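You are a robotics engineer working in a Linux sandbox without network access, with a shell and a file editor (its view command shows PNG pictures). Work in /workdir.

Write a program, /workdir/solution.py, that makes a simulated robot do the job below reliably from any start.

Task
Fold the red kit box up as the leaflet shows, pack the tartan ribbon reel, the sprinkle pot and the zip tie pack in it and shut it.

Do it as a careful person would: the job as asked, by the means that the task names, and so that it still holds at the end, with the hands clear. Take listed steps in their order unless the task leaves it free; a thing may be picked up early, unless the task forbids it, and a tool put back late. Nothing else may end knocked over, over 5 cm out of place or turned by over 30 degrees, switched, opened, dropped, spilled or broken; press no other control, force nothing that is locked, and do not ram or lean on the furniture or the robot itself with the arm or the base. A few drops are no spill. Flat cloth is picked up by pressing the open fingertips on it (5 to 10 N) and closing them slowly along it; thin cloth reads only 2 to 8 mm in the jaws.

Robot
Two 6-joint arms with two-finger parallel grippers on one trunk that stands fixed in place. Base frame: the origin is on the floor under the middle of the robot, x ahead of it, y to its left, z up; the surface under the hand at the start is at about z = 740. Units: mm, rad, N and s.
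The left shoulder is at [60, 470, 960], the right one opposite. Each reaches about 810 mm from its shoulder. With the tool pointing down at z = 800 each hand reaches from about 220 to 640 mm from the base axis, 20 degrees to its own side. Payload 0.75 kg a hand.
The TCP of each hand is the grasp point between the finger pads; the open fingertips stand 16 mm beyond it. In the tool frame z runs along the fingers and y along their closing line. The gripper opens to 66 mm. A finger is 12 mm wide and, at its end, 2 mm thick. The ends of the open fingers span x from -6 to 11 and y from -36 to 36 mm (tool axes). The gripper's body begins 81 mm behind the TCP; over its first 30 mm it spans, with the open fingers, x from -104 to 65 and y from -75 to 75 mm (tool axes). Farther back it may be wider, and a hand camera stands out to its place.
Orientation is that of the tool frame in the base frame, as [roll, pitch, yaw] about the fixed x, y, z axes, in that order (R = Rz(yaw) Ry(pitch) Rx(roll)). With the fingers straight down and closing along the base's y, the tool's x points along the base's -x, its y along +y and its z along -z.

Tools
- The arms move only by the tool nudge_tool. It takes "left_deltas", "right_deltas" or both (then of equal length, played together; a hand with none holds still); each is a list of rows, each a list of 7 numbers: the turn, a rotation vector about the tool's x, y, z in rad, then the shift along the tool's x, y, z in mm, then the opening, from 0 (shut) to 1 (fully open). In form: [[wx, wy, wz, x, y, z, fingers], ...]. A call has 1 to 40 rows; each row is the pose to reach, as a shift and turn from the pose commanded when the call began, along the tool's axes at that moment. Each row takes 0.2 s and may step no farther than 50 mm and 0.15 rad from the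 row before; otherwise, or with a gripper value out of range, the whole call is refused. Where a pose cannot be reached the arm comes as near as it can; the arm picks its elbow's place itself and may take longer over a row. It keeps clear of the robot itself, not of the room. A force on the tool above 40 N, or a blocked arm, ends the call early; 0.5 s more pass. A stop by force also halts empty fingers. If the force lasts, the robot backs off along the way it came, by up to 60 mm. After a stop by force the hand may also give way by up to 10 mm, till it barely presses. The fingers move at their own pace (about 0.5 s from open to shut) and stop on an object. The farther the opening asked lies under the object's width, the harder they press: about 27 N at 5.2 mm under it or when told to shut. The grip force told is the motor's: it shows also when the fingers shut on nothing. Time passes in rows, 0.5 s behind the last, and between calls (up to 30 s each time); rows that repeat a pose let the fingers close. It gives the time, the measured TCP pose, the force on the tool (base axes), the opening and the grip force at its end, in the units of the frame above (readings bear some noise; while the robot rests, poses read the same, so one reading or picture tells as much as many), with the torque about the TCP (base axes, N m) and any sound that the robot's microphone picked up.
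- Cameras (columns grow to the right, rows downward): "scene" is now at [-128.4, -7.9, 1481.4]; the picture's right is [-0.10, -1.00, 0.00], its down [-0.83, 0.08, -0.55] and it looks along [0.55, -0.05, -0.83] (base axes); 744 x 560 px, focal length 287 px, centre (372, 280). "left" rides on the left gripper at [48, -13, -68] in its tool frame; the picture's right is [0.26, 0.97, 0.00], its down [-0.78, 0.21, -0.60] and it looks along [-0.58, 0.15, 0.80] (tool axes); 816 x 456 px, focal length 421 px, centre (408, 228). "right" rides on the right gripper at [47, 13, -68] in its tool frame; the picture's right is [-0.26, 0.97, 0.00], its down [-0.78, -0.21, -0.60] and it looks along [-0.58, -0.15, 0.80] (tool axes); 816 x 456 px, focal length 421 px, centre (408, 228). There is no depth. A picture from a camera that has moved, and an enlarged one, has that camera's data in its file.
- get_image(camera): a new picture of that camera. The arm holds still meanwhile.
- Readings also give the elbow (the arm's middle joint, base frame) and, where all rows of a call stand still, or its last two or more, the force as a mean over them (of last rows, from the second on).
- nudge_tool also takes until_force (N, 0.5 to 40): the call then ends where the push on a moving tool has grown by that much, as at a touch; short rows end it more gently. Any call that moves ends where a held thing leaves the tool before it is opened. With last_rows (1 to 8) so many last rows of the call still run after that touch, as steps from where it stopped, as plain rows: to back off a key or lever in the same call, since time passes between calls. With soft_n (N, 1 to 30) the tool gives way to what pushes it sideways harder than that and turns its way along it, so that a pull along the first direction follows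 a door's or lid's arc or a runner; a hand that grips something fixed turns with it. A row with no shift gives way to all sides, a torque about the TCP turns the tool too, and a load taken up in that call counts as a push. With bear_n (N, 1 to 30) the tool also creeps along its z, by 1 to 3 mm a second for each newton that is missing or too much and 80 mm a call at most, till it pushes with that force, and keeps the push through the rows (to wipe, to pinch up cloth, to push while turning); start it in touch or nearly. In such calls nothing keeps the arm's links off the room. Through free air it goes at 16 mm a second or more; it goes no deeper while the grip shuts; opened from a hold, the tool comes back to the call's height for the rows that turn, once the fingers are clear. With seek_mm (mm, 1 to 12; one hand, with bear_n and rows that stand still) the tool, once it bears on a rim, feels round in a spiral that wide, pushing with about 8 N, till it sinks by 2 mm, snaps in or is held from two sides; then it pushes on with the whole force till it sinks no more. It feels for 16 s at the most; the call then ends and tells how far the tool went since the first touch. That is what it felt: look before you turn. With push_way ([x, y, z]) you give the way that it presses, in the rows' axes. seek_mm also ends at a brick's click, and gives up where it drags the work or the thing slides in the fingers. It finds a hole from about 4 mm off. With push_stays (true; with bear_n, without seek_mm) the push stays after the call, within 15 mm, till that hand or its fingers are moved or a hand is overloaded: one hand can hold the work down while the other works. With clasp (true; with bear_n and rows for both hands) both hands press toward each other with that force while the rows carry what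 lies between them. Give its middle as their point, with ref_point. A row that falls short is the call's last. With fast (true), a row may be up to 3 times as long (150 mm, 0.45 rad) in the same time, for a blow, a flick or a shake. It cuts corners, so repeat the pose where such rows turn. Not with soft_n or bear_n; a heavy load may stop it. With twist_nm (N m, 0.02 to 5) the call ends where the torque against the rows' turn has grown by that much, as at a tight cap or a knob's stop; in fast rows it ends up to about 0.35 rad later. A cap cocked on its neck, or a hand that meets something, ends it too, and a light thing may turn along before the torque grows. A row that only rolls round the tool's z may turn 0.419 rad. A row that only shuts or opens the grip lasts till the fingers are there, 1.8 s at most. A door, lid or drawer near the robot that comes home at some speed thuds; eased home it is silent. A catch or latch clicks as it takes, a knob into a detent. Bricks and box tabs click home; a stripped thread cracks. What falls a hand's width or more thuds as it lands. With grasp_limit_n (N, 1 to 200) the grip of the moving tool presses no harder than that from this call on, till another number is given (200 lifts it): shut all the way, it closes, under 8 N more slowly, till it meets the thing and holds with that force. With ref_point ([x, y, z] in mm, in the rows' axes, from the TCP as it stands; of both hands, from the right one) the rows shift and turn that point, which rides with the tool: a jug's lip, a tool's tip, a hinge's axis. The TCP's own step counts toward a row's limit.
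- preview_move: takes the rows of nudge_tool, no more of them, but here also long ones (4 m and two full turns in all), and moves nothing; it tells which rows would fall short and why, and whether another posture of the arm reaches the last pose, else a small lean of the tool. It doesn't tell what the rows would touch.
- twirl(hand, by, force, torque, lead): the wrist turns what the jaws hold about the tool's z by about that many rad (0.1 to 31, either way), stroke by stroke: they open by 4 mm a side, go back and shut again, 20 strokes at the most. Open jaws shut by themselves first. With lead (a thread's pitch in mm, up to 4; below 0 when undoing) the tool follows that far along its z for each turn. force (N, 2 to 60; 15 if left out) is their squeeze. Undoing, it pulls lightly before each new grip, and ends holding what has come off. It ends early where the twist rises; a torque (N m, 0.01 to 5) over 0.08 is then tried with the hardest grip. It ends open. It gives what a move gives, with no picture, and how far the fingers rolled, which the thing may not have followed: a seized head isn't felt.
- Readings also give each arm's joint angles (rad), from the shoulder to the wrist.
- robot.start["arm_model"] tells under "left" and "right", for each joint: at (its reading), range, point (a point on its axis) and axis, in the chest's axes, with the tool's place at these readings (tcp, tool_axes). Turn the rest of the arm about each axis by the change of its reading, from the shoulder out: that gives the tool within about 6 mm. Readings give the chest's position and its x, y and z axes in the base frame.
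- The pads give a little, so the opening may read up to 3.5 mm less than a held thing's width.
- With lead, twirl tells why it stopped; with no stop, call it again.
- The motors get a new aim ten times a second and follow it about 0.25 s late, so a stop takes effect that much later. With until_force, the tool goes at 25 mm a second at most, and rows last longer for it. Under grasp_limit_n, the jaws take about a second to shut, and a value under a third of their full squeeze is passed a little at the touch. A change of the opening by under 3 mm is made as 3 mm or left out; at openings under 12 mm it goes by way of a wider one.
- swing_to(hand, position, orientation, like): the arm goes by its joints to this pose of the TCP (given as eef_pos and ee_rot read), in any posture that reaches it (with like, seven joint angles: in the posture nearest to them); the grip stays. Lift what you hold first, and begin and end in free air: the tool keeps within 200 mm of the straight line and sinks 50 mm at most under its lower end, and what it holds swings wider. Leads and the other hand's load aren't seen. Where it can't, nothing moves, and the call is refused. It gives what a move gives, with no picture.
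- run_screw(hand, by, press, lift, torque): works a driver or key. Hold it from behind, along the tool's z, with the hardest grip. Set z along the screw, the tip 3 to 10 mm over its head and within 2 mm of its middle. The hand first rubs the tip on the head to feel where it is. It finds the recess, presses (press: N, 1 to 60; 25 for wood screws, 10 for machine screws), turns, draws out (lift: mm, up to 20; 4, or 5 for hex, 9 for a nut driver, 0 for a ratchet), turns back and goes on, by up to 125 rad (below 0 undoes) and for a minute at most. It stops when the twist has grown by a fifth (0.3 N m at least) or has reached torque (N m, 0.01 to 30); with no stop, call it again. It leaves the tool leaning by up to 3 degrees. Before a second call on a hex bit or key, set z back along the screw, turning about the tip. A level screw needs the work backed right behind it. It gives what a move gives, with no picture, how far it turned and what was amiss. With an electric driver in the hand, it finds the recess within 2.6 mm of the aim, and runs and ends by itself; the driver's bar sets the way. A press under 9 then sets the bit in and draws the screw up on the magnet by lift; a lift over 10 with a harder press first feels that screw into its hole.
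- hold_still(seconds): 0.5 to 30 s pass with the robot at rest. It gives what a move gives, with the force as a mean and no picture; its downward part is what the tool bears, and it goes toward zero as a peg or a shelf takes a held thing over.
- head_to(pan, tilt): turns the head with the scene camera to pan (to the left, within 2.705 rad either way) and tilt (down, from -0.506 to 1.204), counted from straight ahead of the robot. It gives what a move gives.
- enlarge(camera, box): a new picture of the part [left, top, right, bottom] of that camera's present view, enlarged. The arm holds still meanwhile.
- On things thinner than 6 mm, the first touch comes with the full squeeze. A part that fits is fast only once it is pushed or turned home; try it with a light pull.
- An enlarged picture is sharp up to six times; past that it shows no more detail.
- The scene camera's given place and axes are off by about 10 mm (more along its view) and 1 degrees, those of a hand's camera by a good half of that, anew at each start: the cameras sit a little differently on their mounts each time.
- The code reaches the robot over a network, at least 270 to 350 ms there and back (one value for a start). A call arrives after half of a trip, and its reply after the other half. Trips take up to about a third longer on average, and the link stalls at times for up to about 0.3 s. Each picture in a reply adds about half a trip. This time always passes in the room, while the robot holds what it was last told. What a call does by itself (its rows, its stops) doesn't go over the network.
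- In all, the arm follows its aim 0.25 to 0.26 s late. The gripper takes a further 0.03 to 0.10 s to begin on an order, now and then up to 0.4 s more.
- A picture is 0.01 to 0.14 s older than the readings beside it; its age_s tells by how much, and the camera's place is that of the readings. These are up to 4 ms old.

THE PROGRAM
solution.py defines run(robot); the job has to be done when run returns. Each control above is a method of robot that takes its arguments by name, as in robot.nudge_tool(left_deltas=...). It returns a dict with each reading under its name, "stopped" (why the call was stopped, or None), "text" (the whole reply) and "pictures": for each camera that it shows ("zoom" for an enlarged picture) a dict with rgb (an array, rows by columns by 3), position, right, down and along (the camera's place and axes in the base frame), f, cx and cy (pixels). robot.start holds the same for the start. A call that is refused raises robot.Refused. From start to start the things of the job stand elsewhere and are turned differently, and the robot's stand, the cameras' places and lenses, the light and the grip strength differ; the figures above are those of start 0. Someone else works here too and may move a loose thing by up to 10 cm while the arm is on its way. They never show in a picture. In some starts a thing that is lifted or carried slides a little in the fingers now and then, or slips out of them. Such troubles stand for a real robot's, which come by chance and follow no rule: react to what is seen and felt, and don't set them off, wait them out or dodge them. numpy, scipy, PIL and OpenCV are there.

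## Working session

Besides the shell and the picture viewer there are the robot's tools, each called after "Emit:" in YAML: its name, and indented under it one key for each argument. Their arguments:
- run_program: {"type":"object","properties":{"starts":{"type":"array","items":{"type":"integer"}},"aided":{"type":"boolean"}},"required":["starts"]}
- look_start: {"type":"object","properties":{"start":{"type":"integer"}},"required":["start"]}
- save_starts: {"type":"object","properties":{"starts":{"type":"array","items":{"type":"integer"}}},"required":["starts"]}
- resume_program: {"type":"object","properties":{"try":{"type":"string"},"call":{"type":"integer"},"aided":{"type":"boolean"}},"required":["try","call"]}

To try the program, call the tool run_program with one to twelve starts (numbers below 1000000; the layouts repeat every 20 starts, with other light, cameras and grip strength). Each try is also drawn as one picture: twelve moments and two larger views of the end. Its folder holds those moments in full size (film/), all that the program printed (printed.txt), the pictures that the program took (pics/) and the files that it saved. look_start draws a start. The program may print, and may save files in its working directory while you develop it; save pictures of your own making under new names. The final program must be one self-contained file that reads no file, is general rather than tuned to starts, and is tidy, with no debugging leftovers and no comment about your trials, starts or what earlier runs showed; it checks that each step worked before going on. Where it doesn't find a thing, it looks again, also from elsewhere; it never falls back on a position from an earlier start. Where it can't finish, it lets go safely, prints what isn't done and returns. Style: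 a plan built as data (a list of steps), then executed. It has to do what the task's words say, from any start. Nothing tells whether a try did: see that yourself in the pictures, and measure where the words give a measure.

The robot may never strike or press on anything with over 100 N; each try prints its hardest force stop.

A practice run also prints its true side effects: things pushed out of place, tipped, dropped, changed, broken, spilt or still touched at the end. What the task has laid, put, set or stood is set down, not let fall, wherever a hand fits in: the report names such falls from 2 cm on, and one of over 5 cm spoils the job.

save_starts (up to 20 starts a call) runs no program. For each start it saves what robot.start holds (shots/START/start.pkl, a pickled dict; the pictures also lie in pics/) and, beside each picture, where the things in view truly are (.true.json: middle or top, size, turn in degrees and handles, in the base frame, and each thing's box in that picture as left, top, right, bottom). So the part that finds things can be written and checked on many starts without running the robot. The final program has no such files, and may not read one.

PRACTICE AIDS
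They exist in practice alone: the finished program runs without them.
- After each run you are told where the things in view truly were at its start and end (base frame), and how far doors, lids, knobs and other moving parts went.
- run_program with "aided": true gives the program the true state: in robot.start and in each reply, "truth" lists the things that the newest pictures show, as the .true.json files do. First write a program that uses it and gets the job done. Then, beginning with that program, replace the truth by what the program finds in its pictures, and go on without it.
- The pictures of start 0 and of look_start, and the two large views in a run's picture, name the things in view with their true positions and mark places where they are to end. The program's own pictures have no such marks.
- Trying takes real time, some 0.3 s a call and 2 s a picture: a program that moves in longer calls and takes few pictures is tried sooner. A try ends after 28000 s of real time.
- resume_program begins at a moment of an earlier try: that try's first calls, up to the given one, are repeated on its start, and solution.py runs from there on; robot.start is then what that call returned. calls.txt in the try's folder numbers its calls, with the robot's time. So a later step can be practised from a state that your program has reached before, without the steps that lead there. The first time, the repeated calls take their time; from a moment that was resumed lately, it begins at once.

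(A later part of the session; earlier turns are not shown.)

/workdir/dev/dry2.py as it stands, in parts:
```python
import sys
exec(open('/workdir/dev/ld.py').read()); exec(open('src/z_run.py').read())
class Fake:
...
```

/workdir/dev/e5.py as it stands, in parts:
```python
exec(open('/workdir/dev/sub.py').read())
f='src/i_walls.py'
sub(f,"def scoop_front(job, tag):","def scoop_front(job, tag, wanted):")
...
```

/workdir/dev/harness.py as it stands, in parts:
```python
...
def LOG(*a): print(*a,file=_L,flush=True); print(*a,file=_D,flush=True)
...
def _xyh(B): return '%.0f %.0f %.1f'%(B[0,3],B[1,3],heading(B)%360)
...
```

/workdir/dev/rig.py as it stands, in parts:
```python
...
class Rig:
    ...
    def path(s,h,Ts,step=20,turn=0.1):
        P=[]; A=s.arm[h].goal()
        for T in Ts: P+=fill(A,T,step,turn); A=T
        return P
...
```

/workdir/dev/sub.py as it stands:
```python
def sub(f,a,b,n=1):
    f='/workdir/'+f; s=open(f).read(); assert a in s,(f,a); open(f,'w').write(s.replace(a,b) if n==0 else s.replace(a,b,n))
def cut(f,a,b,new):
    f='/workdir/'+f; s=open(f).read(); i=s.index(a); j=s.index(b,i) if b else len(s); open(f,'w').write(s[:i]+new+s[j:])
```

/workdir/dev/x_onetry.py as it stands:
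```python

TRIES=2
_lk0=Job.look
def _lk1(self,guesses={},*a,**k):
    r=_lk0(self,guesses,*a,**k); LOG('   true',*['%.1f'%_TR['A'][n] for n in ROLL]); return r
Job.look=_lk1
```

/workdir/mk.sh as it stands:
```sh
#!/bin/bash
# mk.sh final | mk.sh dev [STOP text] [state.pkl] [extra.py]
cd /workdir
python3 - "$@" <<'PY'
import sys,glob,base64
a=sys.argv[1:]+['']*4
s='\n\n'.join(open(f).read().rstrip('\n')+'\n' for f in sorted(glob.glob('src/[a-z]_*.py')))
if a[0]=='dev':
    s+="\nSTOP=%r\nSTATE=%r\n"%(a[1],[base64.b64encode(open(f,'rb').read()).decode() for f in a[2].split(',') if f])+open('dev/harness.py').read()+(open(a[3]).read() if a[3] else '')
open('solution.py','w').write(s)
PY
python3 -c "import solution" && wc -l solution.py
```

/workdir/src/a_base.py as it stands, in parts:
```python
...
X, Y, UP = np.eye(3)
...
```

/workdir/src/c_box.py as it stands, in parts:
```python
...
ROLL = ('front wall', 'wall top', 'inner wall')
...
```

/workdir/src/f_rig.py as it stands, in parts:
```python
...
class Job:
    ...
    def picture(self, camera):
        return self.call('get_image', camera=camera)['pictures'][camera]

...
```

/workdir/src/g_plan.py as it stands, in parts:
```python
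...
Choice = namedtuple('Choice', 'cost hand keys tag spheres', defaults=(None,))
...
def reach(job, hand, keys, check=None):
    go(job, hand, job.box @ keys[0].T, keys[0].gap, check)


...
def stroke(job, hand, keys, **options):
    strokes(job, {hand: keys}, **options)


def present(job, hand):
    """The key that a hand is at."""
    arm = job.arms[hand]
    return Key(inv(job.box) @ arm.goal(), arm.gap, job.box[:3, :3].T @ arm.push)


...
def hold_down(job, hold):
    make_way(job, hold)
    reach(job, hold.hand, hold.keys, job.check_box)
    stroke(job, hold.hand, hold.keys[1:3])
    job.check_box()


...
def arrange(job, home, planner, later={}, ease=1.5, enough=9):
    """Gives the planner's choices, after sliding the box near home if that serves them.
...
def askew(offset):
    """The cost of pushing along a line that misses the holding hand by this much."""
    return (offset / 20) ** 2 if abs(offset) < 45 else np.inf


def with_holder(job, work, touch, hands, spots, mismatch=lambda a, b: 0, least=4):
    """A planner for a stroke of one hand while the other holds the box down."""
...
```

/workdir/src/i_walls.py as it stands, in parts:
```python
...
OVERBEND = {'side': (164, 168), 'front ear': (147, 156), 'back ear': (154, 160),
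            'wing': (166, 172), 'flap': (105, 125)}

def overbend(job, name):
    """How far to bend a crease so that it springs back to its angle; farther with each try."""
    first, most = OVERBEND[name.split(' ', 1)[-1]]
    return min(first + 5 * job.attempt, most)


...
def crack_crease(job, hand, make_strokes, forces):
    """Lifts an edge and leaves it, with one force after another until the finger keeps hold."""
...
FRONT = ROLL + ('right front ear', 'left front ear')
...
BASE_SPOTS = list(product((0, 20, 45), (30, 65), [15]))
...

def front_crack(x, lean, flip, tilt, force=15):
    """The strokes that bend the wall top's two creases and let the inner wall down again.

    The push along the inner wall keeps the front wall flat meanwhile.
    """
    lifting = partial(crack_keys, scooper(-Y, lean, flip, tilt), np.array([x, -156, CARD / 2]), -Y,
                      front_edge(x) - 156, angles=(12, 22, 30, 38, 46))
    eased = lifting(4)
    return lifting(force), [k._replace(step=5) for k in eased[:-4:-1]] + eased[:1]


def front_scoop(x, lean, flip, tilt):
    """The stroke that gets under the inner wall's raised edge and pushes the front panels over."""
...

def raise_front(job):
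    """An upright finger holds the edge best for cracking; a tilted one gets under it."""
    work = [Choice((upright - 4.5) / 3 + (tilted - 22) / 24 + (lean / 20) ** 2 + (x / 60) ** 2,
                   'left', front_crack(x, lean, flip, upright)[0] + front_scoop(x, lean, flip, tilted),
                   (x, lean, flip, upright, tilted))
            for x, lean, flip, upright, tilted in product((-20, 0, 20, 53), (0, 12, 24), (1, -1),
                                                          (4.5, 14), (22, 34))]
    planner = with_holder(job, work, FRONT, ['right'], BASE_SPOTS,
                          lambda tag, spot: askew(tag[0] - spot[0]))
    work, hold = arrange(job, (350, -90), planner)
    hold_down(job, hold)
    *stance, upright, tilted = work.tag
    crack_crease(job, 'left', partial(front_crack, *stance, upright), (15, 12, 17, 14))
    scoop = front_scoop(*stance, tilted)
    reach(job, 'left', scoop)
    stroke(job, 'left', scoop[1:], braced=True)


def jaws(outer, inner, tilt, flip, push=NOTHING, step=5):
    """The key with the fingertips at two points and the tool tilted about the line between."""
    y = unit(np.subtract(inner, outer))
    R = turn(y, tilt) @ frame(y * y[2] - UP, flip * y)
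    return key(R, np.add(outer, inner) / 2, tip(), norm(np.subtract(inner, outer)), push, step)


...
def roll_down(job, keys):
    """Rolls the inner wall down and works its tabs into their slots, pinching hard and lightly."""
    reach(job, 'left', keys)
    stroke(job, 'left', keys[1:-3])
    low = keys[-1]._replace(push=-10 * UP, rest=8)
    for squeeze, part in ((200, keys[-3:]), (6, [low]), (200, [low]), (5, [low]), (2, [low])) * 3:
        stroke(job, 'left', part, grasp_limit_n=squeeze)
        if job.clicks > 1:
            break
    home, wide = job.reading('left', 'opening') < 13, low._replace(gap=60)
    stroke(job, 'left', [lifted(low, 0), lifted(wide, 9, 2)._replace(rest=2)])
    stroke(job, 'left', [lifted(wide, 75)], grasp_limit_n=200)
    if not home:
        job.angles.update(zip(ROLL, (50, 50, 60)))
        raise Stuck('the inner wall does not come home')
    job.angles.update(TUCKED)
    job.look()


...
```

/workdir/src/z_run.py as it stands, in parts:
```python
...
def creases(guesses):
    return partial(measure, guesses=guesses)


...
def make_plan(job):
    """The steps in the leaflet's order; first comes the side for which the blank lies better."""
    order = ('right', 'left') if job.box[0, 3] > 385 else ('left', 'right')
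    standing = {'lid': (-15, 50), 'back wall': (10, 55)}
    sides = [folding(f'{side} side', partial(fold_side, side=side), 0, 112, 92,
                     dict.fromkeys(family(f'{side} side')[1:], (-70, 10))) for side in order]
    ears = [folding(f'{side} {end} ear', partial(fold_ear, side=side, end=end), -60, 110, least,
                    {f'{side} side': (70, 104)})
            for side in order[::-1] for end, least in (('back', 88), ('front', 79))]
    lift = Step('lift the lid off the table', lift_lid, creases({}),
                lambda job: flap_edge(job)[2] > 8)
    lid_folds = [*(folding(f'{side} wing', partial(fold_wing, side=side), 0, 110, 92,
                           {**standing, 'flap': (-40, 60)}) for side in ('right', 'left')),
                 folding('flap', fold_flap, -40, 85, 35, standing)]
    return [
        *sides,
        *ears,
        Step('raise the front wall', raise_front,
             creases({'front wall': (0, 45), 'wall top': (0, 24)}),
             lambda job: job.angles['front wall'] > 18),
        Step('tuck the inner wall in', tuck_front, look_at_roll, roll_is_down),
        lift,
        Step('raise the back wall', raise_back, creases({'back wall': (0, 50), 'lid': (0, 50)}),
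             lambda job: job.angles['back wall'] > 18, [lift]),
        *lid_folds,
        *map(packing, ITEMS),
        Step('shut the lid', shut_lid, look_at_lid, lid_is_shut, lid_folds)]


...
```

```bash
cd /workdir; python3 dev/sc.py 140 141 142; for r in 140 141 142; do echo $r; sed -n '/TUCK/,$p' runs/${r}_*/log.txt | grep -v "  true" | cut -c1-150; done
```

```text
140_start139
  plan 208 l 2.8 (53,0,1,4.5,34) r 0.8 (45,30) cpu 2.7
    8@42,-1(9) W28 H29 352 -236 181.1 wt?0/12
   true 0.3 11.5 0.6
   true 33.3 12.5 1.4
141_start151
  plan 193 l 0.1 (0,0,-1,4.5,22) r 0.1 (0,65) cpu 0.3
    11@40,-0(10) W25 H21 357 -141 179.5 
   true -0.0 1.6 0.4
   true 36.0 2.8 1.4
142_start152
  plan 220 l 3.8 (0,12,1,4.5,34) r 0.3 (0,30) cpu 3.5
    12@37,4(10) W33 H22 349 -222 175.5 
   true 1.0 -0.4 -0.6
   true 0.6 -0.1 -0.4
  plan 233 l 3.7 (0,12,1,4.5,34) r 0.3 (0,30) cpu 0.4
   true 0.6 -0.1 -0.4
    8@38,3(10) W29 H21 348 -226 175.3 
  !! 245 NOT DONE raise the front wall
140
TUCK THE INNER WALL IN try 0 call 221 t 555
  slide 221 353 -235 181.0 -> 315 -138 181.0 ['r(0,30)']
  look 225 352 -235 181.1 err -0.4 -0.9 0.2 wt?0/12
  look 229 318 -144 184.5 err -1.0 -0.8 0.2 wt?0/12
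  look 231 316 -138 184.6 err -0.8 -0.9 0.3 wt?0/12
  plan 232 l 4.6 20 r 1.4 (20,65) cpu 1.8
  look 234 316 -138 184.6 err -0.8 -0.9 0.2 wt?0/12
  look 237 316 -137 184.7 err -1.0 -0.9 0.2 wt?0/12
   # 244 ['heard: click, click']
  look 247 317 -138 184.4 err 0.5 -1.2 0.2 
  look 252 317 -137 184.4 err 0.0 -0.3 0.1 fw?90/89 wt?84/90 iw?96/89
  look 254 317 -139 184.5 err 0.4 -1.9 0.3 fw=90/89 wt?84/90 iw?96/89
STOP 254
END 254 t 638 cpu 9
141
TUCK THE INNER WALL IN try 0 call 207 t 583
  slide 207 357 -142 179.5 -> 360 -90 179.5 ['r(0,30)']
  look 211 356 -143 179.4 err 0.6 1.6 0.6 
  look 215 363 -101 179.4 err 0.1 1.9 0.6 
  look 217 362 -91 179.6 err -0.1 1.9 0.7 
  plan 218 l 1.7 0 r 0.3 (20,65) cpu 1.5
  look 220 362 -91 179.6 err -0.2 1.8 0.8 
  look 223 362 -91 179.6 err 0.0 1.9 0.8 
   # 226 ['stopped in row 15 (left hand): the held thing left the tool; the commanded pose is now the measured one']
   # 227 ['stopped in row 1 (left hand): the held thing left the tool; the commanded pose is now the measured one']
   # 230 ['heard: click, click']
  look 233 363 -93 179.5 err 0.8 1.8 0.6 
  look 240 363 -93 179.6 err 0.6 1.7 0.7 fw=87/90 wt?84/86 iw?96/94
STOP 240
END 240 t 665 cpu 6
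142
```

```bash
cd /workdir; for d in 138_start139 139_start151 140_start139 141_start151 142_start152; do echo $d; grep -E "nudg.*\| l.*push -?0 (9|10|11) -[0-9]+ .*\| r" runs/$d/detail.txt | head -2 | cut -c1-200; done; grep -n "look\|plan\|slide" runs/142_start152/log.txt | cut -c1-120
```

```text
138_start139
215 nudg t535 | l39 at 55 -162 43 short -2 -2 -1 push -0 9 -4 F 9 -26 5 gap 64 grip 3.6 | r39 at 42 31 4 short -1 -1 -0 push 0 -6 -15 F 1 7 28 gap 58 grip 0.0
219 nudg t544 | l13 at 58 -177 18 short -5 -7 -4 push 0 9 -2 F 5 -9 4 gap 63 grip 0.2 | r13 at 42 30 4 short -1 -1 -0 push -0 -5 -15 F 2 6 26 gap 58 grip 0.0
139_start151
201 nudg t563 | l39 at 1 -162 41 short -1 -1 -1 push -0 10 -4 F 10 -22 5 gap 63 grip 5.4 | r39 at -3 66 4 short -1 -1 0 push 0 -6 -15 F -2 4 21 gap 60 grip 0.1
205 nudg t572 | l13 at 2 -175 12 short -2 -4 -2 push 0 9 -2 F 9 -16 8 gap 62 grip 2.6 | r13 at -3 64 4 short -1 -1 0 push -0 -5 -15 F 2 6 21 gap 60 grip 0.0
140_start139
215 nudg t535 | l39 at 56 -162 42 short -3 -2 -1 push -0 9 -4 F 9 -26 5 gap 64 grip 3.8 | r39 at 42 31 4 short -2 -1 -0 push 0 -6 -15 F 3 8 28 gap 58 grip 0.0
141_start151
201 nudg t563 | l39 at 1 -163 40 short -1 -0 -0 push -0 10 -4 F 9 -23 5 gap 63 grip 5.7 | r39 at -3 65 4 short -2 -0 0 push 0 -6 -15 F -1 4 21 gap 60 grip 0.1
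142_start152
227 nudg t606 | l39 at -2 -165 37 short -2 3 4 push 0 10 -4 F 12 -30 4 gap 64 grip 5.8 | r39 at -3 31 2 short -2 -1 2 push 0 -6 -15 F 3 9 20 gap 59 grip 0.1
239 nudg t645 | l39 at -3 -163 38 short -2 1 3 push -0 10 -4 F 10 -27 5 gap 63 grip 4.1 | r39 at -3 30 3 short -2 -1 1 push -0 -6 -15 F -1 4 21 gap 59 grip 0.0
2:  slide 210 357 -224 170.8 -> 335 -222 180.0 ['l(55,-180)', 'r(-55,230)']
3:  look 215 357 -224 170.8 err -6.1 -1.1 0.3 
5:  look 219 350 -221 175.7 err -6.3 -1.3 0.4 
7:  plan 220 l 3.8 (0,12,1,4.5,34) r 0.3 (0,30) cpu 3.5
8:  look 222 349 -220 175.8 err -5.8 -1.4 0.4 
10:  look 225 349 -220 175.8 err -5.9 -1.3 0.4 
12:  look 229 349 -222 175.5 err -5.9 -0.6 0.3 
14:  look 233 349 -221 175.6 err -6.2 -0.5 0.3 fw=-0/1 wt=1/-0
17:  plan 233 l 3.7 (0,12,1,4.5,34) r 0.3 (0,30) cpu 0.4
18:  look 237 348 -222 175.6 err -6.1 -0.8 0.3 
20:  look 241 348 -226 175.3 err -6.2 -0.7 0.4 
22:  look 245 348 -226 175.3 err -6.2 -0.7 0.4 fw=-1/-0 wt=2/0
```

```bash
cd /workdir && python3 - <<'E'
import sys; sys.path.insert(0,'dev')
from sub import *
f='src/i_walls.py'
sub(f,"""            'wing': (166, 172), 'flap': (105, 125)}""","""            'top': (53, 63), 'wing': (166, 172), 'flap': (105, 125)}""")
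sub(f,"def front_crack(x, lean, flip, tilt, force=15):","def front_crack(x, lean, flip, tilt, top, force=15):")
sub(f,"angles=(12, 22, 30, 38, 46))","angles=np.linspace(12, top, 5))")
cut(f,"def raise_front(","def jaws(",'''def raise_front(job):
    """An upright finger holds the edge best for cracking; a tilted one gets under it."""
    work, top = [], overbend(job, 'wall top')
    for *stance, upright, tilted in product((-20, 0, 20, 53), (0, 12, 24), (1, -1), (4.5, 14),
                                            (22, 34)):
        cost = (stance[0] / 60) ** 2 + (stance[1] / 20) ** 2 + (upright - 4.5) / 3 + (tilted > 22)
        keys = front_crack(*stance, upright, top)[0] + front_scoop(*stance, tilted)
        work.append(Choice(cost, 'left', keys, (*stance, upright, tilted)))
    planner = with_holder(job, work, FRONT, ['right'], [(x, y, 17) for x, y, _ in BASE_SPOTS],
                          lambda tag, spot: askew(tag[0] - spot[0]))
    work, hold = arrange(job, (350, -90), planner)
    hold_down(job, hold)
    *stance, upright, tilted = work.tag
    crack_crease(job, 'left', partial(front_crack, *stance, upright, top), (15, 12, 17, 14))
    scoop = front_scoop(*stance, tilted)
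    reach(job, 'left', scoop)
    stroke(job, 'left', scoop[1:], braced=True)


''')
sub(f,"(upright - 4.5) / 3 + (tilted > 22)","upright / 3 + tilted / 24 - 2.4")
sub('src/z_run.py',"creases({'front wall': (0, 45), 'wall top': (0, 24)})","creases({'front wall': (0, 45), 'wall top': (0, 36)})")
E
awk 'length>100{print FILENAME": "FNR}' src/*.py; grep -n "'wall top'\]" src/*.py; ./mk.sh dev "lift the lid" $(cat dev/front_states) dev/x_onetry.py
```

```text
src/i_walls.py:287:            and job.angles['wall top'] > 60)
2530 solution.py
```

Emit:
resume_program:
  try: "129_start152"
  call: 209
  aided: true

```text
start 152: the program ran to its end; ended at 756 s after 79 calls; force stops 2, the hardest at 40 N; side effects: none; picture: runs/143_start152/film.png
truly, at the start (base frame, mm): red kit box middle [331.0, -275.0, 741.0], turned 170.0 degrees; tartan ribbon reel middle [374.0, 95.0, 756.0], turned -92.0 degrees; red kit box inside top [330.0, -276.0, 743.0], turned 170.0 degrees; sprinkle pot middle [458.0, 92.0, 757.0], turned -92.0 degrees; zip tie pack middle [543.0, 89.0, 754.0], turned -92.0 degrees; red kit box front wall middle [352.0, -149.0, 741.0], turned to -0.0 degrees (shut 90.0, open 0.0); red kit box wall top middle [357.0, -121.0, 741.0], turned to -0.0 degrees (shut 90.0, open 0.0); red kit box right front ear middle [232.0, -129.0, 741.0], turned to -0.0 degrees (shut 90.0, open 0.0); red kit box inner wall middle [362.0, -93.0, 741.0], turned to 0.0 degrees (shut 90.0, open 0.0); red kit box right side middle [210.0, -254.0, 741.0], turned to -0.0 degrees (shut 90.0, open 0.0); red kit box left front ear middle [472.0, -169.0, 741.0], turned to -0.0 degrees (shut 90.0, open 0.0); red kit box left side middle [451.0, -295.0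, 741.0], turned to 0.0 degrees (shut 90.0, open 0.0); trims tray middle [463.0, 92.0, 746.0], turned -92.0 degrees; red kit box back wall middle [310.0, -400.0, 741.0], turned to -0.0 degrees (shut 90.0, open 0.0); red kit box left back ear middle [430.0, -420.0, 741.0], turned to 0.0 degrees (shut 90.0, open 0.0); towel middle [480.0, 283.0, 761.0], its own corners [[614.0, 297.0, 742.0], [541.0, 345.0, 741.0], [345.0, 219.0, 763.0], [471.0, 298.0, 783.0]], 21% lying open
truly, at the end (base frame, mm): red kit box middle [338.0, -138.0, 742.0], turned 180.0 degrees; tartan ribbon reel middle [374.0, 95.0, 756.0], turned -92.0 degrees; red kit box inside top [338.0, -140.0, 743.0], turned 180.0 degrees; sprinkle pot middle [458.0, 92.0, 757.0], turned -92.0 degrees; zip tie pack middle [543.0, 89.0, 754.0], turned -92.0 degrees; red kit box lid flap middle [337.0, -505.0, 742.0], turned to 0.0 degrees (shut 90.0, open 0.0); red kit box lid middle [337.0, -387.0, 741.0], turned to 0.0 degrees (shut 90.0, open 0.0); red kit box left lid wing middle [449.0, -391.0, 742.0], turned to 0.1 degrees (shut 90.0, open 0.0); red kit box right lid wing middle [225.0, -390.0, 742.0], turned to 0.1 degrees (shut 90.0, open 0.0); towel middle [480.0, 283.0, 761.0], its own corners [[614.0, 297.0, 742.0], [541.0, 345.0, 741.0], [345.0, 219.0, 763.0], [471.0, 298.0, 783.0]], 21% lying open; red kit box back wall middle [337.0, -265.0, 741.0], turned to -0.0 degrees (shut 90.0, open 0.0); red kit box right back ear middle [270.0, -236.0, 767.0], turned to 89.7 degrees (shut 90.0, open 0.0); red kit box left back ear middle [405.0, -235.0, 767.0], turned to 91.9 degrees (shut 90.0, open 0.0); red t-shirt middle [524.0, -853.0, 772.0], its own corners (two of the hem, then the upper outer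 ends) [[520.0, -774.0, 741.0], [528.0, -846.0, 741.0], [426.0, -902.0, 741.0], [601.0, -798.0, 741.0]], the middle of its top edge [501.0, -937.0, 745.0], 21% lying open
truly, parts that move: red kit box front wall turns from 90 (shut) to 0 (open) degrees: -0 at the start, -0 to 90.5 on the way, 51.4 at the end; red kit box wall top turns from 90 (shut) to 0 (open) degrees: -0 at the start, -0.1 to 90.4 on the way, 52.5 at the end; red kit box right front ear turns from 90 (shut) to 0 (open) degrees: -0 at the start, -0 to 90 on the way, 87.5 at the end; red kit box inner wall turns from 90 (shut) to 0 (open) degrees: 0 at the start, 0 to 109.6 on the way, 63.5 at the end; red kit box right side turns from 90 (shut) to 0 (open) degrees: -0 at the start, -0 to 90.2 on the way, 90.2 at the end; red kit box left front ear turns from 90 (shut) to 0 (open) degrees: -0 at the start, -0 to 90 on the way, 87.5 at the end; red kit box left side turns from 90 (shut) to 0 (open) degrees: 0 at the start, 0 to 91.8 on the way, 90.2 at the end; red kit box back wall turns from 90 (shut) to 0 (open) degrees: -0 at the start, -0 to 1.2 on the way, -0 at the end
Trying to tuck the inner wall in: a hand was blocked.
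Trying to tuck the inner wall in: a hand was blocked.
NOT DONE tuck the inner wall in
```

Emit:
resume_program:
  try: "107_start139"
  call: 196
  aided: true

```text
start 139: the program ran to its end; ended at 674 s after 73 calls; force stops 0; side effects: kit box is still touched; picture: runs/144_start139/film.png
truly, at the start (base frame, mm): red kit box middle [439.0, -287.0, 741.0], turned 179.0 degrees; tartan ribbon reel middle [375.0, 73.0, 756.0], turned -87.0 degrees; red kit box inside top [439.0, -289.0, 743.0], turned 179.0 degrees; sprinkle pot middle [460.0, 77.0, 757.0], turned -87.0 degrees; zip tie pack middle [544.0, 81.0, 754.0], turned -87.0 degrees; trims tray middle [465.0, 77.0, 746.0], turned -87.0 degrees; red kit box inner wall middle [444.0, -103.0, 741.0], turned to 0.0 degrees (shut 90.0, open 0.0); red kit box right side middle [317.0, -284.0, 741.0], turned to 0.0 degrees (shut 90.0, open 0.0); red kit box right front ear middle [320.0, -156.0, 741.0], turned to -0.0 degrees (shut 90.0, open 0.0); red kit box front wall middle [442.0, -160.0, 741.0], turned to -0.0 degrees (shut 90.0, open 0.0); red kit box wall top middle [443.0, -131.0, 741.0], turned to -0.0 degrees (shut 90.0, open 0.0); towel middle [530.0, 283.0, 761.0], its own corners [[664.0, 297.0, 742.0], [591.0, 345.0, 741.0], [395.0, 219.0, 763.0], [521.0, 298.0, 783.0]], 21% lying open; red kit box right back ear middle [314.0, -411.0, 741.0], turned to 0.0 degrees (shut 90.0, open 0.0); red kit box back wall middle [436.0, -414.0, 741.0], turned to -0.0 degrees (shut 90.0, open 0.0); red kit box left side middle [561.0, -290.0, 741.0], turned to 0.0 degrees (shut 90.0, open 0.0); red kit box left front ear middle [564.0, -163.0, 741.0], turned to -0.0 degrees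 (shut 90.0, open 0.0)
truly, at the end (base frame, mm): red kit box middle [317.0, -137.0, 741.0], turned -176.0 degrees; tartan ribbon reel middle [375.0, 73.0, 756.0], turned -87.0 degrees; red kit box inside top [317.0, -138.0, 743.0], turned -176.0 degrees; sprinkle pot middle [460.0, 77.0, 757.0], turned -87.0 degrees; zip tie pack middle [544.0, 81.0, 754.0], turned -87.0 degrees; red kit box right back ear middle [257.0, -242.0, 767.0], turned to 85.2 degrees (shut 90.0, open 0.0); red kit box back wall middle [327.0, -263.0, 741.0], turned to 0.0 degrees (shut 90.0, open 0.0); red kit box left back ear middle [392.0, -230.0, 767.0], turned to 88.5 degrees (shut 90.0, open 0.0); red kit box right side middle [221.0, -144.0, 767.0], turned to 90.2 degrees (shut 90.0, open 0.0); red kit box left side middle [413.0, -129.0, 767.0], turned to 90.2 degrees (shut 90.0, open 0.0); red kit box inner wall middle [310.0, -42.0, 768.0], turned to 92.6 degrees (shut 90.0, open 0.0); red kit box wall top middle [310.0, -38.0, 793.0], turned to 86.5 degrees (shut 90.0, open 0.0); red kit box front wall middle [309.0, -35.0, 767.0], turned to 89.4 degrees (shut 90.0, open 0.0); red kit box right front ear middle [243.0, -43.0, 767.0], turned to 89.6 degrees (shut 90.0, open 0.0); red kit box lid middle [336.0, -385.0, 742.0], turned to -0.0 degrees (shut 90.0, open 0.0); red kit box left front ear middle [376.0, -33.0, 767.0], turned to 89.6 degrees (shut 90.0, open 0.0)
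truly, parts that move: red kit box inner wall turns from 90 (shut) to 0 (open) degrees: 0 at the start, 0 to 108.5 on the way, 92.6 at the end; red kit box right side turns from 90 (shut) to 0 (open) degrees: 0 at the start, 0 to 90.2 on the way, 90.2 at the end; red kit box right front ear turns from 90 (shut) to 0 (open) degrees: -0 at the start, -0 to 90 on the way, 89.6 at the end; red kit box front wall turns from 90 (shut) to 0 (open) degrees: -0 at the start, -0 to 90.5 on the way, 89.4 at the end; red kit box wall top turns from 90 (shut) to 0 (open) degrees: -0 at the start, -0 to 96.2 on the way, 86.5 at the end; red kit box right back ear turns from 90 (shut) to 0 (open) degrees: 0 at the start, 0 to 85.5 on the way, 85.2 at the end; red kit box back wall turns from 90 (shut) to 0 (open) degrees: -0 at the start, -0 to -0 on the way, 0 at the end; red kit box left side turns from 90 (shut) to 0 (open) degrees: 0 at the start, 0 to 91.9 on the way, 90.2 at the end
```

```bash
cd /workdir; python3 dev/sc.py 143 144; for r in 143 144; do echo $r; sed -n '/TUCK/,$p' runs/${r}_*/log.txt | grep -v "  true" | grep -E "TUCK|plan|#|!!|fw|END" | cut -c1-150; done
```

```text
143_start152
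  plan 222 l 2.6 (53,0,1,4.5,34) r 1.2 (45,30) cpu 3.6
    6@45,1(8) W26 H25 340 -210 178.6 wt?0/13
   true 0.5 12.7 1.2
   true 31.6 14.9 3.3
144_start139
  plan 208 l 3.3 (53,0,1,4.5,34) r 0.8 (45,30) cpu 2.7
    7@47,-1(8) W26 H29 352 -235 181.1 wt?0/14 iw?0/5
   true 0.4 13.9 5.4
   true 30.3 15.0 6.4
143
TUCK THE INNER WALL IN try 0 call 235 t 628
  plan 246 l 3.4 20 r 1.0 (20,65) cpu 2.1
   # 254 ['stopped in row 20 (left hand): the held thing left the tool; the commanded pose is now the measured one']
   # 257 a hand was blocked stopped in row 6 (right hand): the force on the tool passed its limit at 40 N (the readings are from after the stop); the 
  !! 257 Trying to tuck the inner wall in: a hand was blocked.
  look 268 331 -128 179.9 err -5.9 -1.9 0.3 fw=90/90 wt?19/70 iw?0/108
TUCK THE INNER WALL IN try 1 call 268 t 704
  plan 268 l 3.6 20 r 1.0 (20,65) cpu 0.2
   # 275 a hand was blocked stopped in row 40 (right hand): the force on the tool passed its limit at 40 N (the readings are from after the stop); the
  !! 275 Trying to tuck the inner wall in: a hand was blocked.
  look 286 331 -139 180.2 err -6.2 -1.8 0.3 fw=52/51 wt?19/52 iw?0/64
  !! 286 NOT DONE tuck the inner wall in
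END 288 t 756 cpu 11
144
TUCK THE INNER WALL IN try 0 call 221 t 555
  plan 232 l 4.6 20 r 1.4 (20,65) cpu 1.8
   # 240 ['stopped in row 22 (left hand): the held thing left the tool; the commanded pose is now the measured one']
   # 265 ['heard: click, click']
  look 267 317 -137 184.4 err -0.1 -0.4 0.1 fw?90/89 wt?84/86 iw?96/93
  look 269 317 -137 184.4 err 0.1 -0.5 0.1 fw=83/89 wt?84/86 iw?96/93
END 269 t 674 cpu 9
```

```bash
cd /workdir && sed -n '/TUCK/,$p' runs/143_start152/detail.txt | grep -v "  true" | sed -n '10,48p' | cut -c1-230; echo; sed -n '/TUCK/,$p' runs/144_start139/detail.txt | grep -v "  true" | sed -n '16,34p' | cut -c1-200
```

```text
  look 243 334 -137 179.6 err -6.6 -1.3 0.4 
244 nudg t647 | r1 at 1 17 3 short 3 -8 1 push 0 0 -11 F 1 12 16 gap 0 grip 26.1
  look 245 331 -126 180.1 err -6.8 -0.9 0.3 
246 nudg t650 | r6 at -3 28 29 short 1 -0 -1 push 0 0 0 F 2 1 -6 gap 0 grip 25.6
  plan 246 l 3.4 20 r 1.0 (20,65) cpu 2.1
247 nudg t654 | r18 at 19 61 56 short -0 -0 -1 push 0 0 0 F -6 -6 -3 gap 60 grip 0.0
  look 248 330 -126 180.1 err -6.2 -1.0 0.3 
249 nudg t656 | r2 at 19 62 23 short -1 -1 0 push 0 0 0 F -2 -2 3 gap 60 grip 0.0
250 nudg t658 | r7 at 20 62 3 short -1 -2 1 push 0 0 -15 F -5 -3 21 gap 60 grip 0.0
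  look 251 330 -126 180.1 err -6.2 -1.1 0.3 
252 nudg t663 | l15 at 20 -205 78 short -0 -0 2 push 0 0 0 F 6 -7 2 gap 0 grip 25.7 | r0 at 20 62 3 short -2 -2 1 push 0 0 -15 F -2 -3 18 gap 60 grip 0.1
253 nudg t672 | l40 at 20 -90 55 short 0 -2 -49 push 0 0 0 F 4 -8 8 gap 33 grip 2.2 | r0 at 20 63 3 short -2 -2 1 push 0 0 -15 F -2 -2 20 gap 60 grip 0.1
   # 254 ['stopped in row 20 (left hand): the held thing left the tool; the commanded pose is now the measured one']
254 nudg t677 | l20 at 20 -90 10 short -0 -3 -4 push 0 0 0 F -6 14 0 gap 25 grip 0.8 | r0 at 20 63 3 short -2 -3 1 push 0 0 -15 F 3 2 5 gap 60 grip 0.1
255 nudg t679 | r2 at 20 63 3 short -2 -3 1 push 0 0 -15 F 3 3 24 gap 60 grip 0.1
256 nudg t680 | l1 at 21 -91 10 short -1 -2 -5 push 0 0 0 F 3 -3 -4 gap 25 grip 1.6 | r0 at 20 63 3 short -2 -3 1 push 0 0 -15 F 3 3 23 gap 60 grip 0.1
   # 257 a hand was blocked stopped in row 6 (right hand): the force on the tool passed its limit at 40 N (the readings are from after the stop); the commanded pose is now the measured one [('l', [21.0, -97.0, 11.0]), ('r', [20.0,
  !! 257 Trying to tuck the inner wall in: a hand was blocked.
258 nudg t684 | l9 at 22 -101 54 short -1 1 2 push 0 0 0 F 2 -3 -5 gap 66 grip 0.1
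259 nudg t687 | r9 at 23 73 47 short -0 -1 1 push 0 0 0 F -5 -6 -7 gap 66 grip 0.0
260 nudg t692 | l17 at -0 -604 246 short 1 -2 -2 push 0 0 0 F -8 0 1 gap 66 grip 0.1
261 swin t692 | l0 at 2 -607 246 short -0 0 -1 push 0 0 0 F -10 1 2 gap 66 grip 0.0
262 nudg t694 | l1 at 2 -607 245 short -1 0 -1 push 0 0 0 F -9 1 2 gap 66 grip 0.1
263 swin t695 | l0 at 2 -607 245 short -1 0 -1 push 0 0 0 F -7 1 0 gap 66 grip 0.0
264 nudg t701 | r27 at 3 434 245 short 1 0 -0 push 0 0 0 F -1 0 -6 gap 66 grip 0.2
265 swin t702 | r0 at 3 434 246 short 0 -1 -1 push 0 0 0 F -2 -2 -7 gap 66 grip 0.2
266 nudg t703 | r1 at 3 434 246 short 0 -1 -2 push 0 0 0 F -3 1 -4 gap 66 grip 0.1
267 swin t704 | r0 at 3 434 247 short 1 -1 -2 push 0 0 0 F -3 1 -4 gap 66 grip 0.1
  look 268 331 -128 179.9 err -5.9 -1.9 0.3 fw=90/90 wt?19/70 iw?0/108
TUCK THE INNER WALL IN try 1 call 268 t 704
  plan 268 l 3.6 20 r 1.0 (20,65) cpu 0.2
269 nudg t712 | r27 at 19 62 54 short -0 -2 1 push 0 0 0 F -2 -2 5 gap 60 grip 0.1
  look 270 331 -129 179.9 err -5.9 -2.1 0.3 wt?19/70 iw?0/108
271 nudg t714 | r2 at 20 61 22 short -1 -2 1 push 0 0 0 F -2 -1 4 gap 60 grip 0.0
272 nudg t716 | r7 at 21 61 3 short -2 -1 1 push 0 0 -15 F 0 -1 18 gap 60 grip 0.0
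  look 273 331 -129 180.0 err -6.1 -2.3 0.3 wt?19/70 iw?0/108
274 nudg t721 | l16 at 20 -143 93 short 0 1 2 push 0 0 0 F 6 -8 3 gap 52 grip 0.1 | r0 at 21 61 3 short -2 -1 1 push 0 0 -15 F 0 -1 20 gap 60 grip 0.0
   # 275 a hand was blocked stopped in row 40 (right hand): the force on the tool passed its limit at 40 N (the readings are from after the stop); the commanded pose is now the measured one [('l', [21.0, -91.0, 8.0]), ('r', [21.0,
  !! 275 Trying to tuck the inner wall in: a hand was blocked.

  look 234 316 -138 184.5 err -1.2 -0.9 0.2 wt=22/14 iw=0/6
235 nudg t582 | r2 at 19 63 21 short -1 -2 2 push 0 0 0 F -0 0 5 gap 60 grip 0.1
236 nudg t585 | r7 at 19 62 4 short -1 -2 -0 push 0 0 -15 F -4 1 28 gap 60 grip 0.2
  look 237 316 -138 184.5 err -1.1 -0.8 0.3 wt=22/14 iw=0/6
238 nudg t589 | l15 at 21 -204 79 short -1 -1 1 push 0 0 0 F 4 -8 3 gap 0 grip 21.2 | r0 at 20 62 4 short -1 -2 -0 push 0 0 -15 F -2 0 26 gap 60 grip 0.1
239 nudg t598 | l40 at 20 -90 57 short 0 -3 -52 push 0 0 0 F 3 -8 8 gap 36 grip 2.0 | r0 at 20 62 4 short -1 -2 -0 push 0 0 -15 F -2 -1 24 gap 60 grip 0.1
   # 240 ['stopped in row 22 (left hand): the held thing left the tool; the commanded pose is now the measured one']
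240 nudg t604 | l22 at 18 -92 13 short 2 -1 -8 push 0 0 0 F -4 13 3 gap 23 grip 20.4 | r0 at 20 63 5 short -1 -2 -1 push 0 0 -15 F 4 1 4 gap 60 grip 0.0
241 nudg t605 | r2 at 20 63 4 short -1 -2 -0 push 0 0 -15 F 1 1 24 gap 60 grip 0.1
242 nudg t606 | l1 at 18 -92 14 short 2 -1 -8 push 0 0 0 F 6 -16 -5 gap 22 grip 19.5 | r0 at 20 63 4 short -1 -2 -0 push 0 0 -15 F 2 2 30 gap 60 grip 0.1
243 nudg t610 | l13 at 18 -96 14 short 2 -2 -13 push 0 0 -17 F 4 -12 30 gap 13 grip 23.1 | r0 at 20 63 4 short -1 -2 -0 push 0 0 -15 F 1 1 22 gap 60 grip 0.0
244 nudg t612 | l10 at 20 -95 1 short 0 -3 -0 push 0 0 -10 F -2 7 12 gap 15 grip 4.7 | r0 at 20 63 4 short -1 -2 -0 push 0 0 -15 F 3 1 25 gap 60 grip 0.2
245 nudg t615 | l9 at 20 -95 2 short 0 -3 -1 push 0 0 -10 F 3 -6 10 gap 14 grip 27.0 | r0 at 20 63 4 short -1 -2 -0 push 0 0 -15 F 2 -0 25 gap 60 grip 0.1
246 nudg t618 | l9 at 20 -96 2 short 0 -2 -1 push 0 0 -10 F -2 4 12 gap 15 grip 6.7 | r0 at 20 63 4 short -1 -2 -0 push 0 0 -15 F 1 1 26 gap 60 grip 0.1
247 nudg t620 | l9 at 20 -96 2 short 0 -2 -1 push 0 0 -10 F -0 1 13 gap 15 grip 2.7 | r0 at 20 63 4 short -1 -2 -0 push 0 0 -15 F 2 1 26 gap 60 grip 0.2
248 nudg t624 | l13 at 21 -99 1 short -1 1 -0 push 0 0 -17 F 3 -13 18 gap 8 grip 27.0 | r0 at 20 62 4 short -1 -2 -0 push 0 0 -15 F 3 2 24 gap 60 grip 0.0
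249 nudg t626 | l10 at 20 -99 1 short -0 1 -0 push 0 0 -10 F 3 -11 14 gap 9 grip 6.0 | r0 at 20 63 4 short -1 -2 -0 push 0 0 -15 F 2 2 25 gap 60 grip 0.1
250 nudg t629 | l9 at 20 -99 1 short -0 1 -0 push 0 0 -10 F -2 5 16 gap 8 grip 26.9 | r0 at 20 63 4 short -1 -2 -0 push 0 0 -15 F 1 2 25 gap 60 grip 0.1
251 nudg t632 | l9 at 20 -99 1 short -0 1 -0 push 0 0 -10 F -2 3 16 gap 8 grip 6.4 | r0 at 20 63 4 short -1 -2 -0 push 0 0 -15 F 2 1 27 gap 60 grip 0.1
```

```bash
cd /workdir; for d in runs/1[0-4][0-9]_start*; do [ -f $d/log.txt ] && awk -v d=$(basename $d) '/^[A-Z][A-Z ]+ try/{s=$1" "$2" "$3; t=$0} /^  plan/{p=$0} /a hand was blocked stopped/{match($0,/row [0-9]+ \([a-z]+/); h=substr($0,RSTART,RLENGTH); match($0,/\[\(.*/); print d, s, h, substr($0,RSTART,60), substr(p,11,40)}' $d/log.txt; done | grep -v "^1\(0[0-6]\|1[0-9]\)" | cut -c1-190; for s in 151 158; do grep -n "force on the tool\|passed" runs/128_start$s/calls.txt | cut -c1-200 | head -3; done
```

```text
107_start132 TUCK THE INNER row 3 (right [('l', [23.0, -98.0, 5.0]), ('r', [20.0, 63.0, 3.0])]  l 3.4 20 r 1.1 (20,65) cpu 1.5
107_start138 TUCK THE INNER row 2 (left [('l', [2.0, -97.0, 3.0]), ('r', [16.0, 65.0, 3.0])]  l 0.9 0 r 0.1 (20,65) cpu 0.1
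107_start139 RAISE THE FRONT row 2 (right [('l', [54.0, -180.0, 19.0]), ('r', [20.0, 30.0, 4.0])]  l 1.7 (53,0,1,(30,20,36)) r 1.3 (20,30)
107_start139 SHUT THE LID row 31 (right [('l', [-1.0, -97.0, 57.0]), ('r', [-5.0, 63.0, 151.0])]  r 1.5 None l 2.3 -90 cpu 0.5
107_start139 SHUT THE LID row 17 (right [('l', [-1.0, -94.0, 56.0]), ('r', [-4.0, 29.0, 190.0])]  r 1.7 None l 1.8 -90 cpu 0.4
107_start139 SHUT THE LID row 31 (right [('l', [-1.0, -97.0, 57.0]), ('r', [-6.0, 62.0, 151.0])]  r 1.9 None l 1.9 -90 cpu 0.5
107_start139 SHUT THE LID row 19 (right [('l', [-0.0, -96.0, 57.0]), ('r', [-4.0, 39.0, 180.0])]  r 1.8 None l 2.0 -90 cpu 0.6
120_start143 RAISE THE FRONT row 2 (right [('l', [21.0, -175.0, 15.0]), ('r', [-1.0, 28.0, 3.0])]  l 2.6 (20,0,-1,(22,14,22)) r 0.5 (0,30)
143_start152 TUCK THE INNER row 6 (right [('l', [21.0, -97.0, 11.0]), ('r', [20.0, 63.0, 3.0])]  l 3.4 20 r 1.0 (20,65) cpu 2.1
143_start152 TUCK THE INNER row 40 (right [('l', [21.0, -91.0, 8.0]), ('r', [21.0, 62.0, 4.0])]  l 3.6 20 r 1.0 (20,65) cpu 0.2
```

```bash
cd /workdir && cat > dev/x_tuckfine.py <<'E'

TRIES=1
_rd=roll_down
def roll_down(job,keys):
    global stroke
    s0=stroke
    def fine(job,hand,ks,**o):
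        for k in ks:
            s0(job,hand,[k],**o)
            if k.T[2,3]<50 and len(ks)>1:
                job.picture('scene'); A=_TR['A']; LOG('   true',*['%.0f'%A[n] for n in ROLL], _xyh(_TR['B']))
    stroke=fine
    try: _rd(job,keys)
    finally: stroke=s0
E
./mk.sh dev "lift the lid" runs/143_start152/state_235.pkl dev/x_tuckfine.py
```

```text
2538 solution.py
```

Emit:
resume_program:
  try: "143_start152"
  call: 235
  aided: true

```text
start 152: the program ran to its end; ended at 721 s after 54 calls; force stops 0; side effects: kit box is still touched; picture: runs/145_start152/film.png
truly, at the start (base frame, mm): red kit box middle [331.0, -275.0, 741.0], turned 170.0 degrees; tartan ribbon reel middle [374.0, 95.0, 756.0], turned -92.0 degrees; red kit box inside top [330.0, -276.0, 743.0], turned 170.0 degrees; sprinkle pot middle [458.0, 92.0, 757.0], turned -92.0 degrees; zip tie pack middle [543.0, 89.0, 754.0], turned -92.0 degrees; red kit box front wall middle [352.0, -149.0, 741.0], turned to -0.0 degrees (shut 90.0, open 0.0); red kit box wall top middle [357.0, -121.0, 741.0], turned to -0.0 degrees (shut 90.0, open 0.0); red kit box right front ear middle [232.0, -129.0, 741.0], turned to -0.0 degrees (shut 90.0, open 0.0); red kit box inner wall middle [362.0, -93.0, 741.0], turned to 0.0 degrees (shut 90.0, open 0.0); red kit box right side middle [210.0, -254.0, 741.0], turned to -0.0 degrees (shut 90.0, open 0.0); red kit box left front ear middle [472.0, -169.0, 741.0], turned to -0.0 degrees (shut 90.0, open 0.0); red kit box left side middle [451.0, -295.0, 741.0], turned to 0.0 degrees (shut 90.0, open 0.0); trims tray middle [463.0, 92.0, 746.0], turned -92.0 degrees; red kit box back wall middle [310.0, -400.0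, 741.0], turned to -0.0 degrees (shut 90.0, open 0.0); red kit box left back ear middle [430.0, -420.0, 741.0], turned to 0.0 degrees (shut 90.0, open 0.0); towel middle [480.0, 283.0, 761.0], its own corners [[614.0, 297.0, 742.0], [541.0, 345.0, 741.0], [345.0, 219.0, 763.0], [471.0, 298.0, 783.0]], 21% lying open
truly, at the end (base frame, mm): red kit box middle [336.0, -126.0, 741.0], turned 180.0 degrees; tartan ribbon reel middle [374.0, 95.0, 756.0], turned -92.0 degrees; red kit box inside top [336.0, -128.0, 743.0], turned 180.0 degrees; red kit box wall top middle [337.0, -28.0, 793.0], turned to 90.2 degrees (shut 90.0, open 0.0); red kit box right back ear middle [268.0, -225.0, 767.0], turned to 89.7 degrees (shut 90.0, open 0.0); red kit box back wall middle [336.0, -254.0, 741.0], turned to 0.0 degrees (shut 90.0, open 0.0); red kit box inner wall middle [337.0, -32.0, 767.0], turned to 89.0 degrees (shut 90.0, open 0.0); red kit box front wall middle [337.0, -25.0, 767.0], turned to 89.4 degrees (shut 90.0, open 0.0); red kit box right front ear middle [270.0, -28.0, 767.0], turned to 89.6 degrees (shut 90.0, open 0.0); red kit box left back ear middle [404.0, -224.0, 767.0], turned to 92.0 degrees (shut 90.0, open 0.0); red kit box right side middle [240.0, -126.0, 767.0], turned to 90.3 degrees (shut 90.0, open 0.0); red kit box left front ear middle [404.0, -28.0, 767.0], turned to 89.6 degrees (shut 90.0, open 0.0); red kit box left side middle [433.0, -127.0, 767.0], turned to 90.3 degrees (shut 90.0, open 0.0); red kit box lid middle [336.0, -376.0, 741.0], turned to -0.0 degrees (shut 90.0, open 0.0); red kit box right lid wing middle [224.0, -379.0, 742.0], turned to 0.1 degrees (shut 90.0, open 0.0); trims tray middle [463.0, 92.0, 746.0],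 turned -92.0 degrees
truly, parts that move: red kit box front wall turns from 90 (shut) to 0 (open) degrees: -0 at the start, -0 to 90.5 on the way, 89.4 at the end; red kit box wall top turns from 90 (shut) to 0 (open) degrees: -0 at the start, -0.1 to 97.8 on the way, 90.2 at the end; red kit box right front ear turns from 90 (shut) to 0 (open) degrees: -0 at the start, -0 to 90.2 on the way, 89.6 at the end; red kit box inner wall turns from 90 (shut) to 0 (open) degrees: 0 at the start, 0 to 108.9 on the way, 89 at the end; red kit box right side turns from 90 (shut) to 0 (open) degrees: -0 at the start, -0 to 90.3 on the way, 90.3 at the end; red kit box left front ear turns from 90 (shut) to 0 (open) degrees: -0 at the start, -0 to 90.2 on the way, 89.6 at the end; red kit box left side turns from 90 (shut) to 0 (open) degrees: 0 at the start, 0 to 91.8 on the way, 90.3 at the end; red kit box back wall turns from 90 (shut) to 0 (open) degrees: -0 at the start, -0 to 0.1 on the way, 0 at the end
```

```bash
cd /workdir; sed -n '/plan/,$p' runs/145_start152/detail.txt | sed -n '7,52p' | sed 's/ nudg t[0-9]* |//; s/ push 0 0 -15//; s/ gap 60 grip 0\..//' | cut -c1-170
```

```text
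253 l15 at 20 -205 78 short -0 -0 1 push 0 0 0 F 5 -8 2 gap 0 grip 25.6 | r0 at 20 62 3 short -2 -2 1 F -2 -3 20 gap 59 grip 0.1
254 l6 at 21 -202 32 short -1 1 2 push 0 0 0 F 4 -8 4 gap 0 grip 26.3 | r0 at 20 62 3 short -2 -2 1 F -2 -3 20 gap 59 grip 0.0
   true 29 14 3 337 -125 179.9
256 l8 at 22 -182 42 short -2 -0 1 push 0 2 -1 F -1 1 3 gap 30 grip 0.0 | r0 at 20 62 3 short -2 -2 1 F -1 -2 20 gap 59 grip 0.1
257 l4 at 22 -165 53 short -2 2 4 push 0 1 -1 F 1 0 3 gap 54 grip 0.1 | r0 at 20 62 3 short -2 -2 1 F -2 -2 20 gap 59 grip 0.1
258 l6 at 20 -132 65 short -0 2 5 push 0 1 -2 F 5 -10 5 gap 54 grip 0.1 | r0 at 20 62 3 short -2 -2 1 F -2 -2 21 gap 59 grip 0.2
259 l6 at 20 -103 61 short 0 4 5 push -0 1 -2 F 5 -12 5 gap 54 grip 0.1 | r0 at 20 62 3 short -2 -2 1 F -2 -2 21 gap 59 grip 0.0
260 l6 at 20 -92 57 short 0 2 1 push -0 1 -4 F 5 -11 8 gap 38 grip 0.4 | r0 at 20 63 3 short -2 -2 1 F -0 -1 20 gap 59 grip 0.1
261 l5 at 20 -90 53 short -0 -2 -1 push 0 4 -8 F 4 -7 8 gap 30 grip 1.6 | r0 at 20 63 3 short -2 -2 1 F 0 -1 18 gap 59 grip 0.0
262 l3 at 21 -93 44 short -1 1 3 push 0 2 -12 F 2 -8 11 gap 24 grip 3.4 | r0 at 20 63 3 short -2 -2 1 F 0 -1 18 gap 59 grip 0.0
263 l3 at 21 -89 40 short -1 1 -1 push 0 1 -7 F 6 -12 8 gap 32 grip 0.0 | r0 at 20 63 3 short -2 -2 1 F 2 -2 20 gap 59 grip 0.0
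264 l3 at 21 -86 32 short -1 -1 -1 push -0 1 -6 F 6 -14 8 gap 35 grip 0.6 | r0 at 20 63 3 short -2 -2 1 F 0 -2 19 gap 59 grip 0.1
   true 88 98 30 337 -126 179.7
266 l4 at 21 -86 24 short -1 -1 -1 push 0 0 -4 F 8 -15 6 gap 38 grip 0.6 | r0 at 20 63 3 short -2 -2 1 F -0 -2 19 gap 59 grip 0.1
   true 88 98 41 337 -126 179.7
268 l4 at 21 -86 8 short -1 -1 1 push 0 0 -1 F -2 6 3 gap 37 grip 1.0 | r0 at 20 64 3 short -2 -3 1 F -1 -2 17 gap 59 grip 0.1
   true 88 96 53 337 -127 179.5
270 l2 at 22 -88 5 short -2 -4 1 push 0 0 0 F -11 26 -10 gap 26 grip 6.8 | r0 at 20 63 3 short -2 -3 1 F -1 -2 21 gap 59 grip 0.0
   true 89 96 63 337 -127 179.7
272 l2 at 23 -93 6 short -3 -5 1 push 0 0 0 F -8 24 -4 gap 16 grip 8.7 | r0 at 21 63 3 short -2 -2 1 F 0 -2 18 gap 59 grip 0.1
   true 89 74 98 336 -126 180.0
274 l6 at 23 -97 6 short -3 -2 1 push 0 0 0 F -2 10 -4 gap 9 grip 30.1 | r0 at 21 63 3 short -2 -3 1 F 0 -1 21 gap 59 grip 0.0
   true 90 71 109 336 -126 180.0
276 l5 at 22 -97 5 short -2 -1 -4 push 0 0 -17 F 7 -11 22 gap 8 grip 29.1 | r0 at 20 63 3 short -2 -3 1 F -1 -2 17 gap 59 grip 0.1
   true 90 77 103 336 -126 180.0
   # 278 ['heard: click, click']
278 l10 at 23 -97 2 short -3 -1 -1 push 0 0 -10 F 6 -8 14 gap 9 grip 6.7 | r0 at 20 63 3 short -2 -3 1 F 0 -1 19 gap 59 grip 0.1
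279 l2 at 23 -97 3 short -3 -1 -2 push 0 0 0 F 5 -10 7 gap 9 grip 6.9 | r0 at 20 63 3 short -2 -3 1 F -0 1 18 gap 59 grip 0.1
   true 90 80 100 336 -126 179.8
281 l7 at 21 -96 13 short -1 -2 -3 push 0 0 0 F -2 2 -5 | r0 at 20 63 3 short -2 -3 1 F 0 -0 20 gap 60 grip 0.1
   true 90 80 99 336 -126 179.8
283 l6 at 22 -97 77 short -2 -1 -1 push 0 0 0 F 2 -3 -6 | r0 at 20 63 3 short -2 -3 1 F 0 -1 21 gap 60 grip 0.0
  look 284 330 -128 180.3 err -6.2 -2.1 0.5 
285 l17 at 30 -96 74 short 0 -0 -1 push 0 0 0 F -8 14 -2 gap 30 grip 0.1 | r0 at 20 61 3 short -2 -3 1 F 0 -1 21
286 l3 at 30 -97 55 short -0 1 -0 push 0 0 0 F -2 4 3 gap 30 grip 0.0 | r0 at 20 61 3 short -2 -3 1 F 1 1 21
287 l6 at 30 -97 53 short -0 0 1 F -6 13 21 gap 30 grip 0.1 | r0 at 20 61 3 short -2 -3 1 push 0 0 -15 F -1 -1 20
288 l6 at 30 -96 80 short -0 -0 -1 push 0 0 0 F 2 -2 -5 gap 30 grip 0.1 | r0 at 20 61 3 short -2 -3 1 F -0 -0 21
  look 289 330 -127 180.2 err -6.4 -0.9 0.5 fw=87/89 wt?84/90 iw?96/89
STOP 289
END 289 t 720 cpu 6
```

```bash
cd /workdir && python3 - <<'E'
import sys; sys.path.insert(0,'dev')
from sub import *
f='src/i_walls.py'
sub(f,'''    """Rolls the inner wall down and works its tabs into their slots, pinching hard and lightly."""
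    reach(job, 'left', keys)
    stroke(job, 'left', keys[1:-3])
''','''    """Rolls the inner wall down and works its tabs into their slots, pinching hard and lightly.

    Before the jaws close in, the holding hand eases off, so that the box can centre between them.
    """
    reach(job, 'left', keys)
    stroke(job, 'left', keys[1:-4])
    stroke(job, 'right', [present(job, 'right')._replace(push=-7 * UP)])
    stroke(job, 'left', keys[-4:-3])
''')
E
./mk.sh dev "lift the lid" $(cat dev/front_states) dev/x_onetry.py
```

```text
2535 solution.py
```

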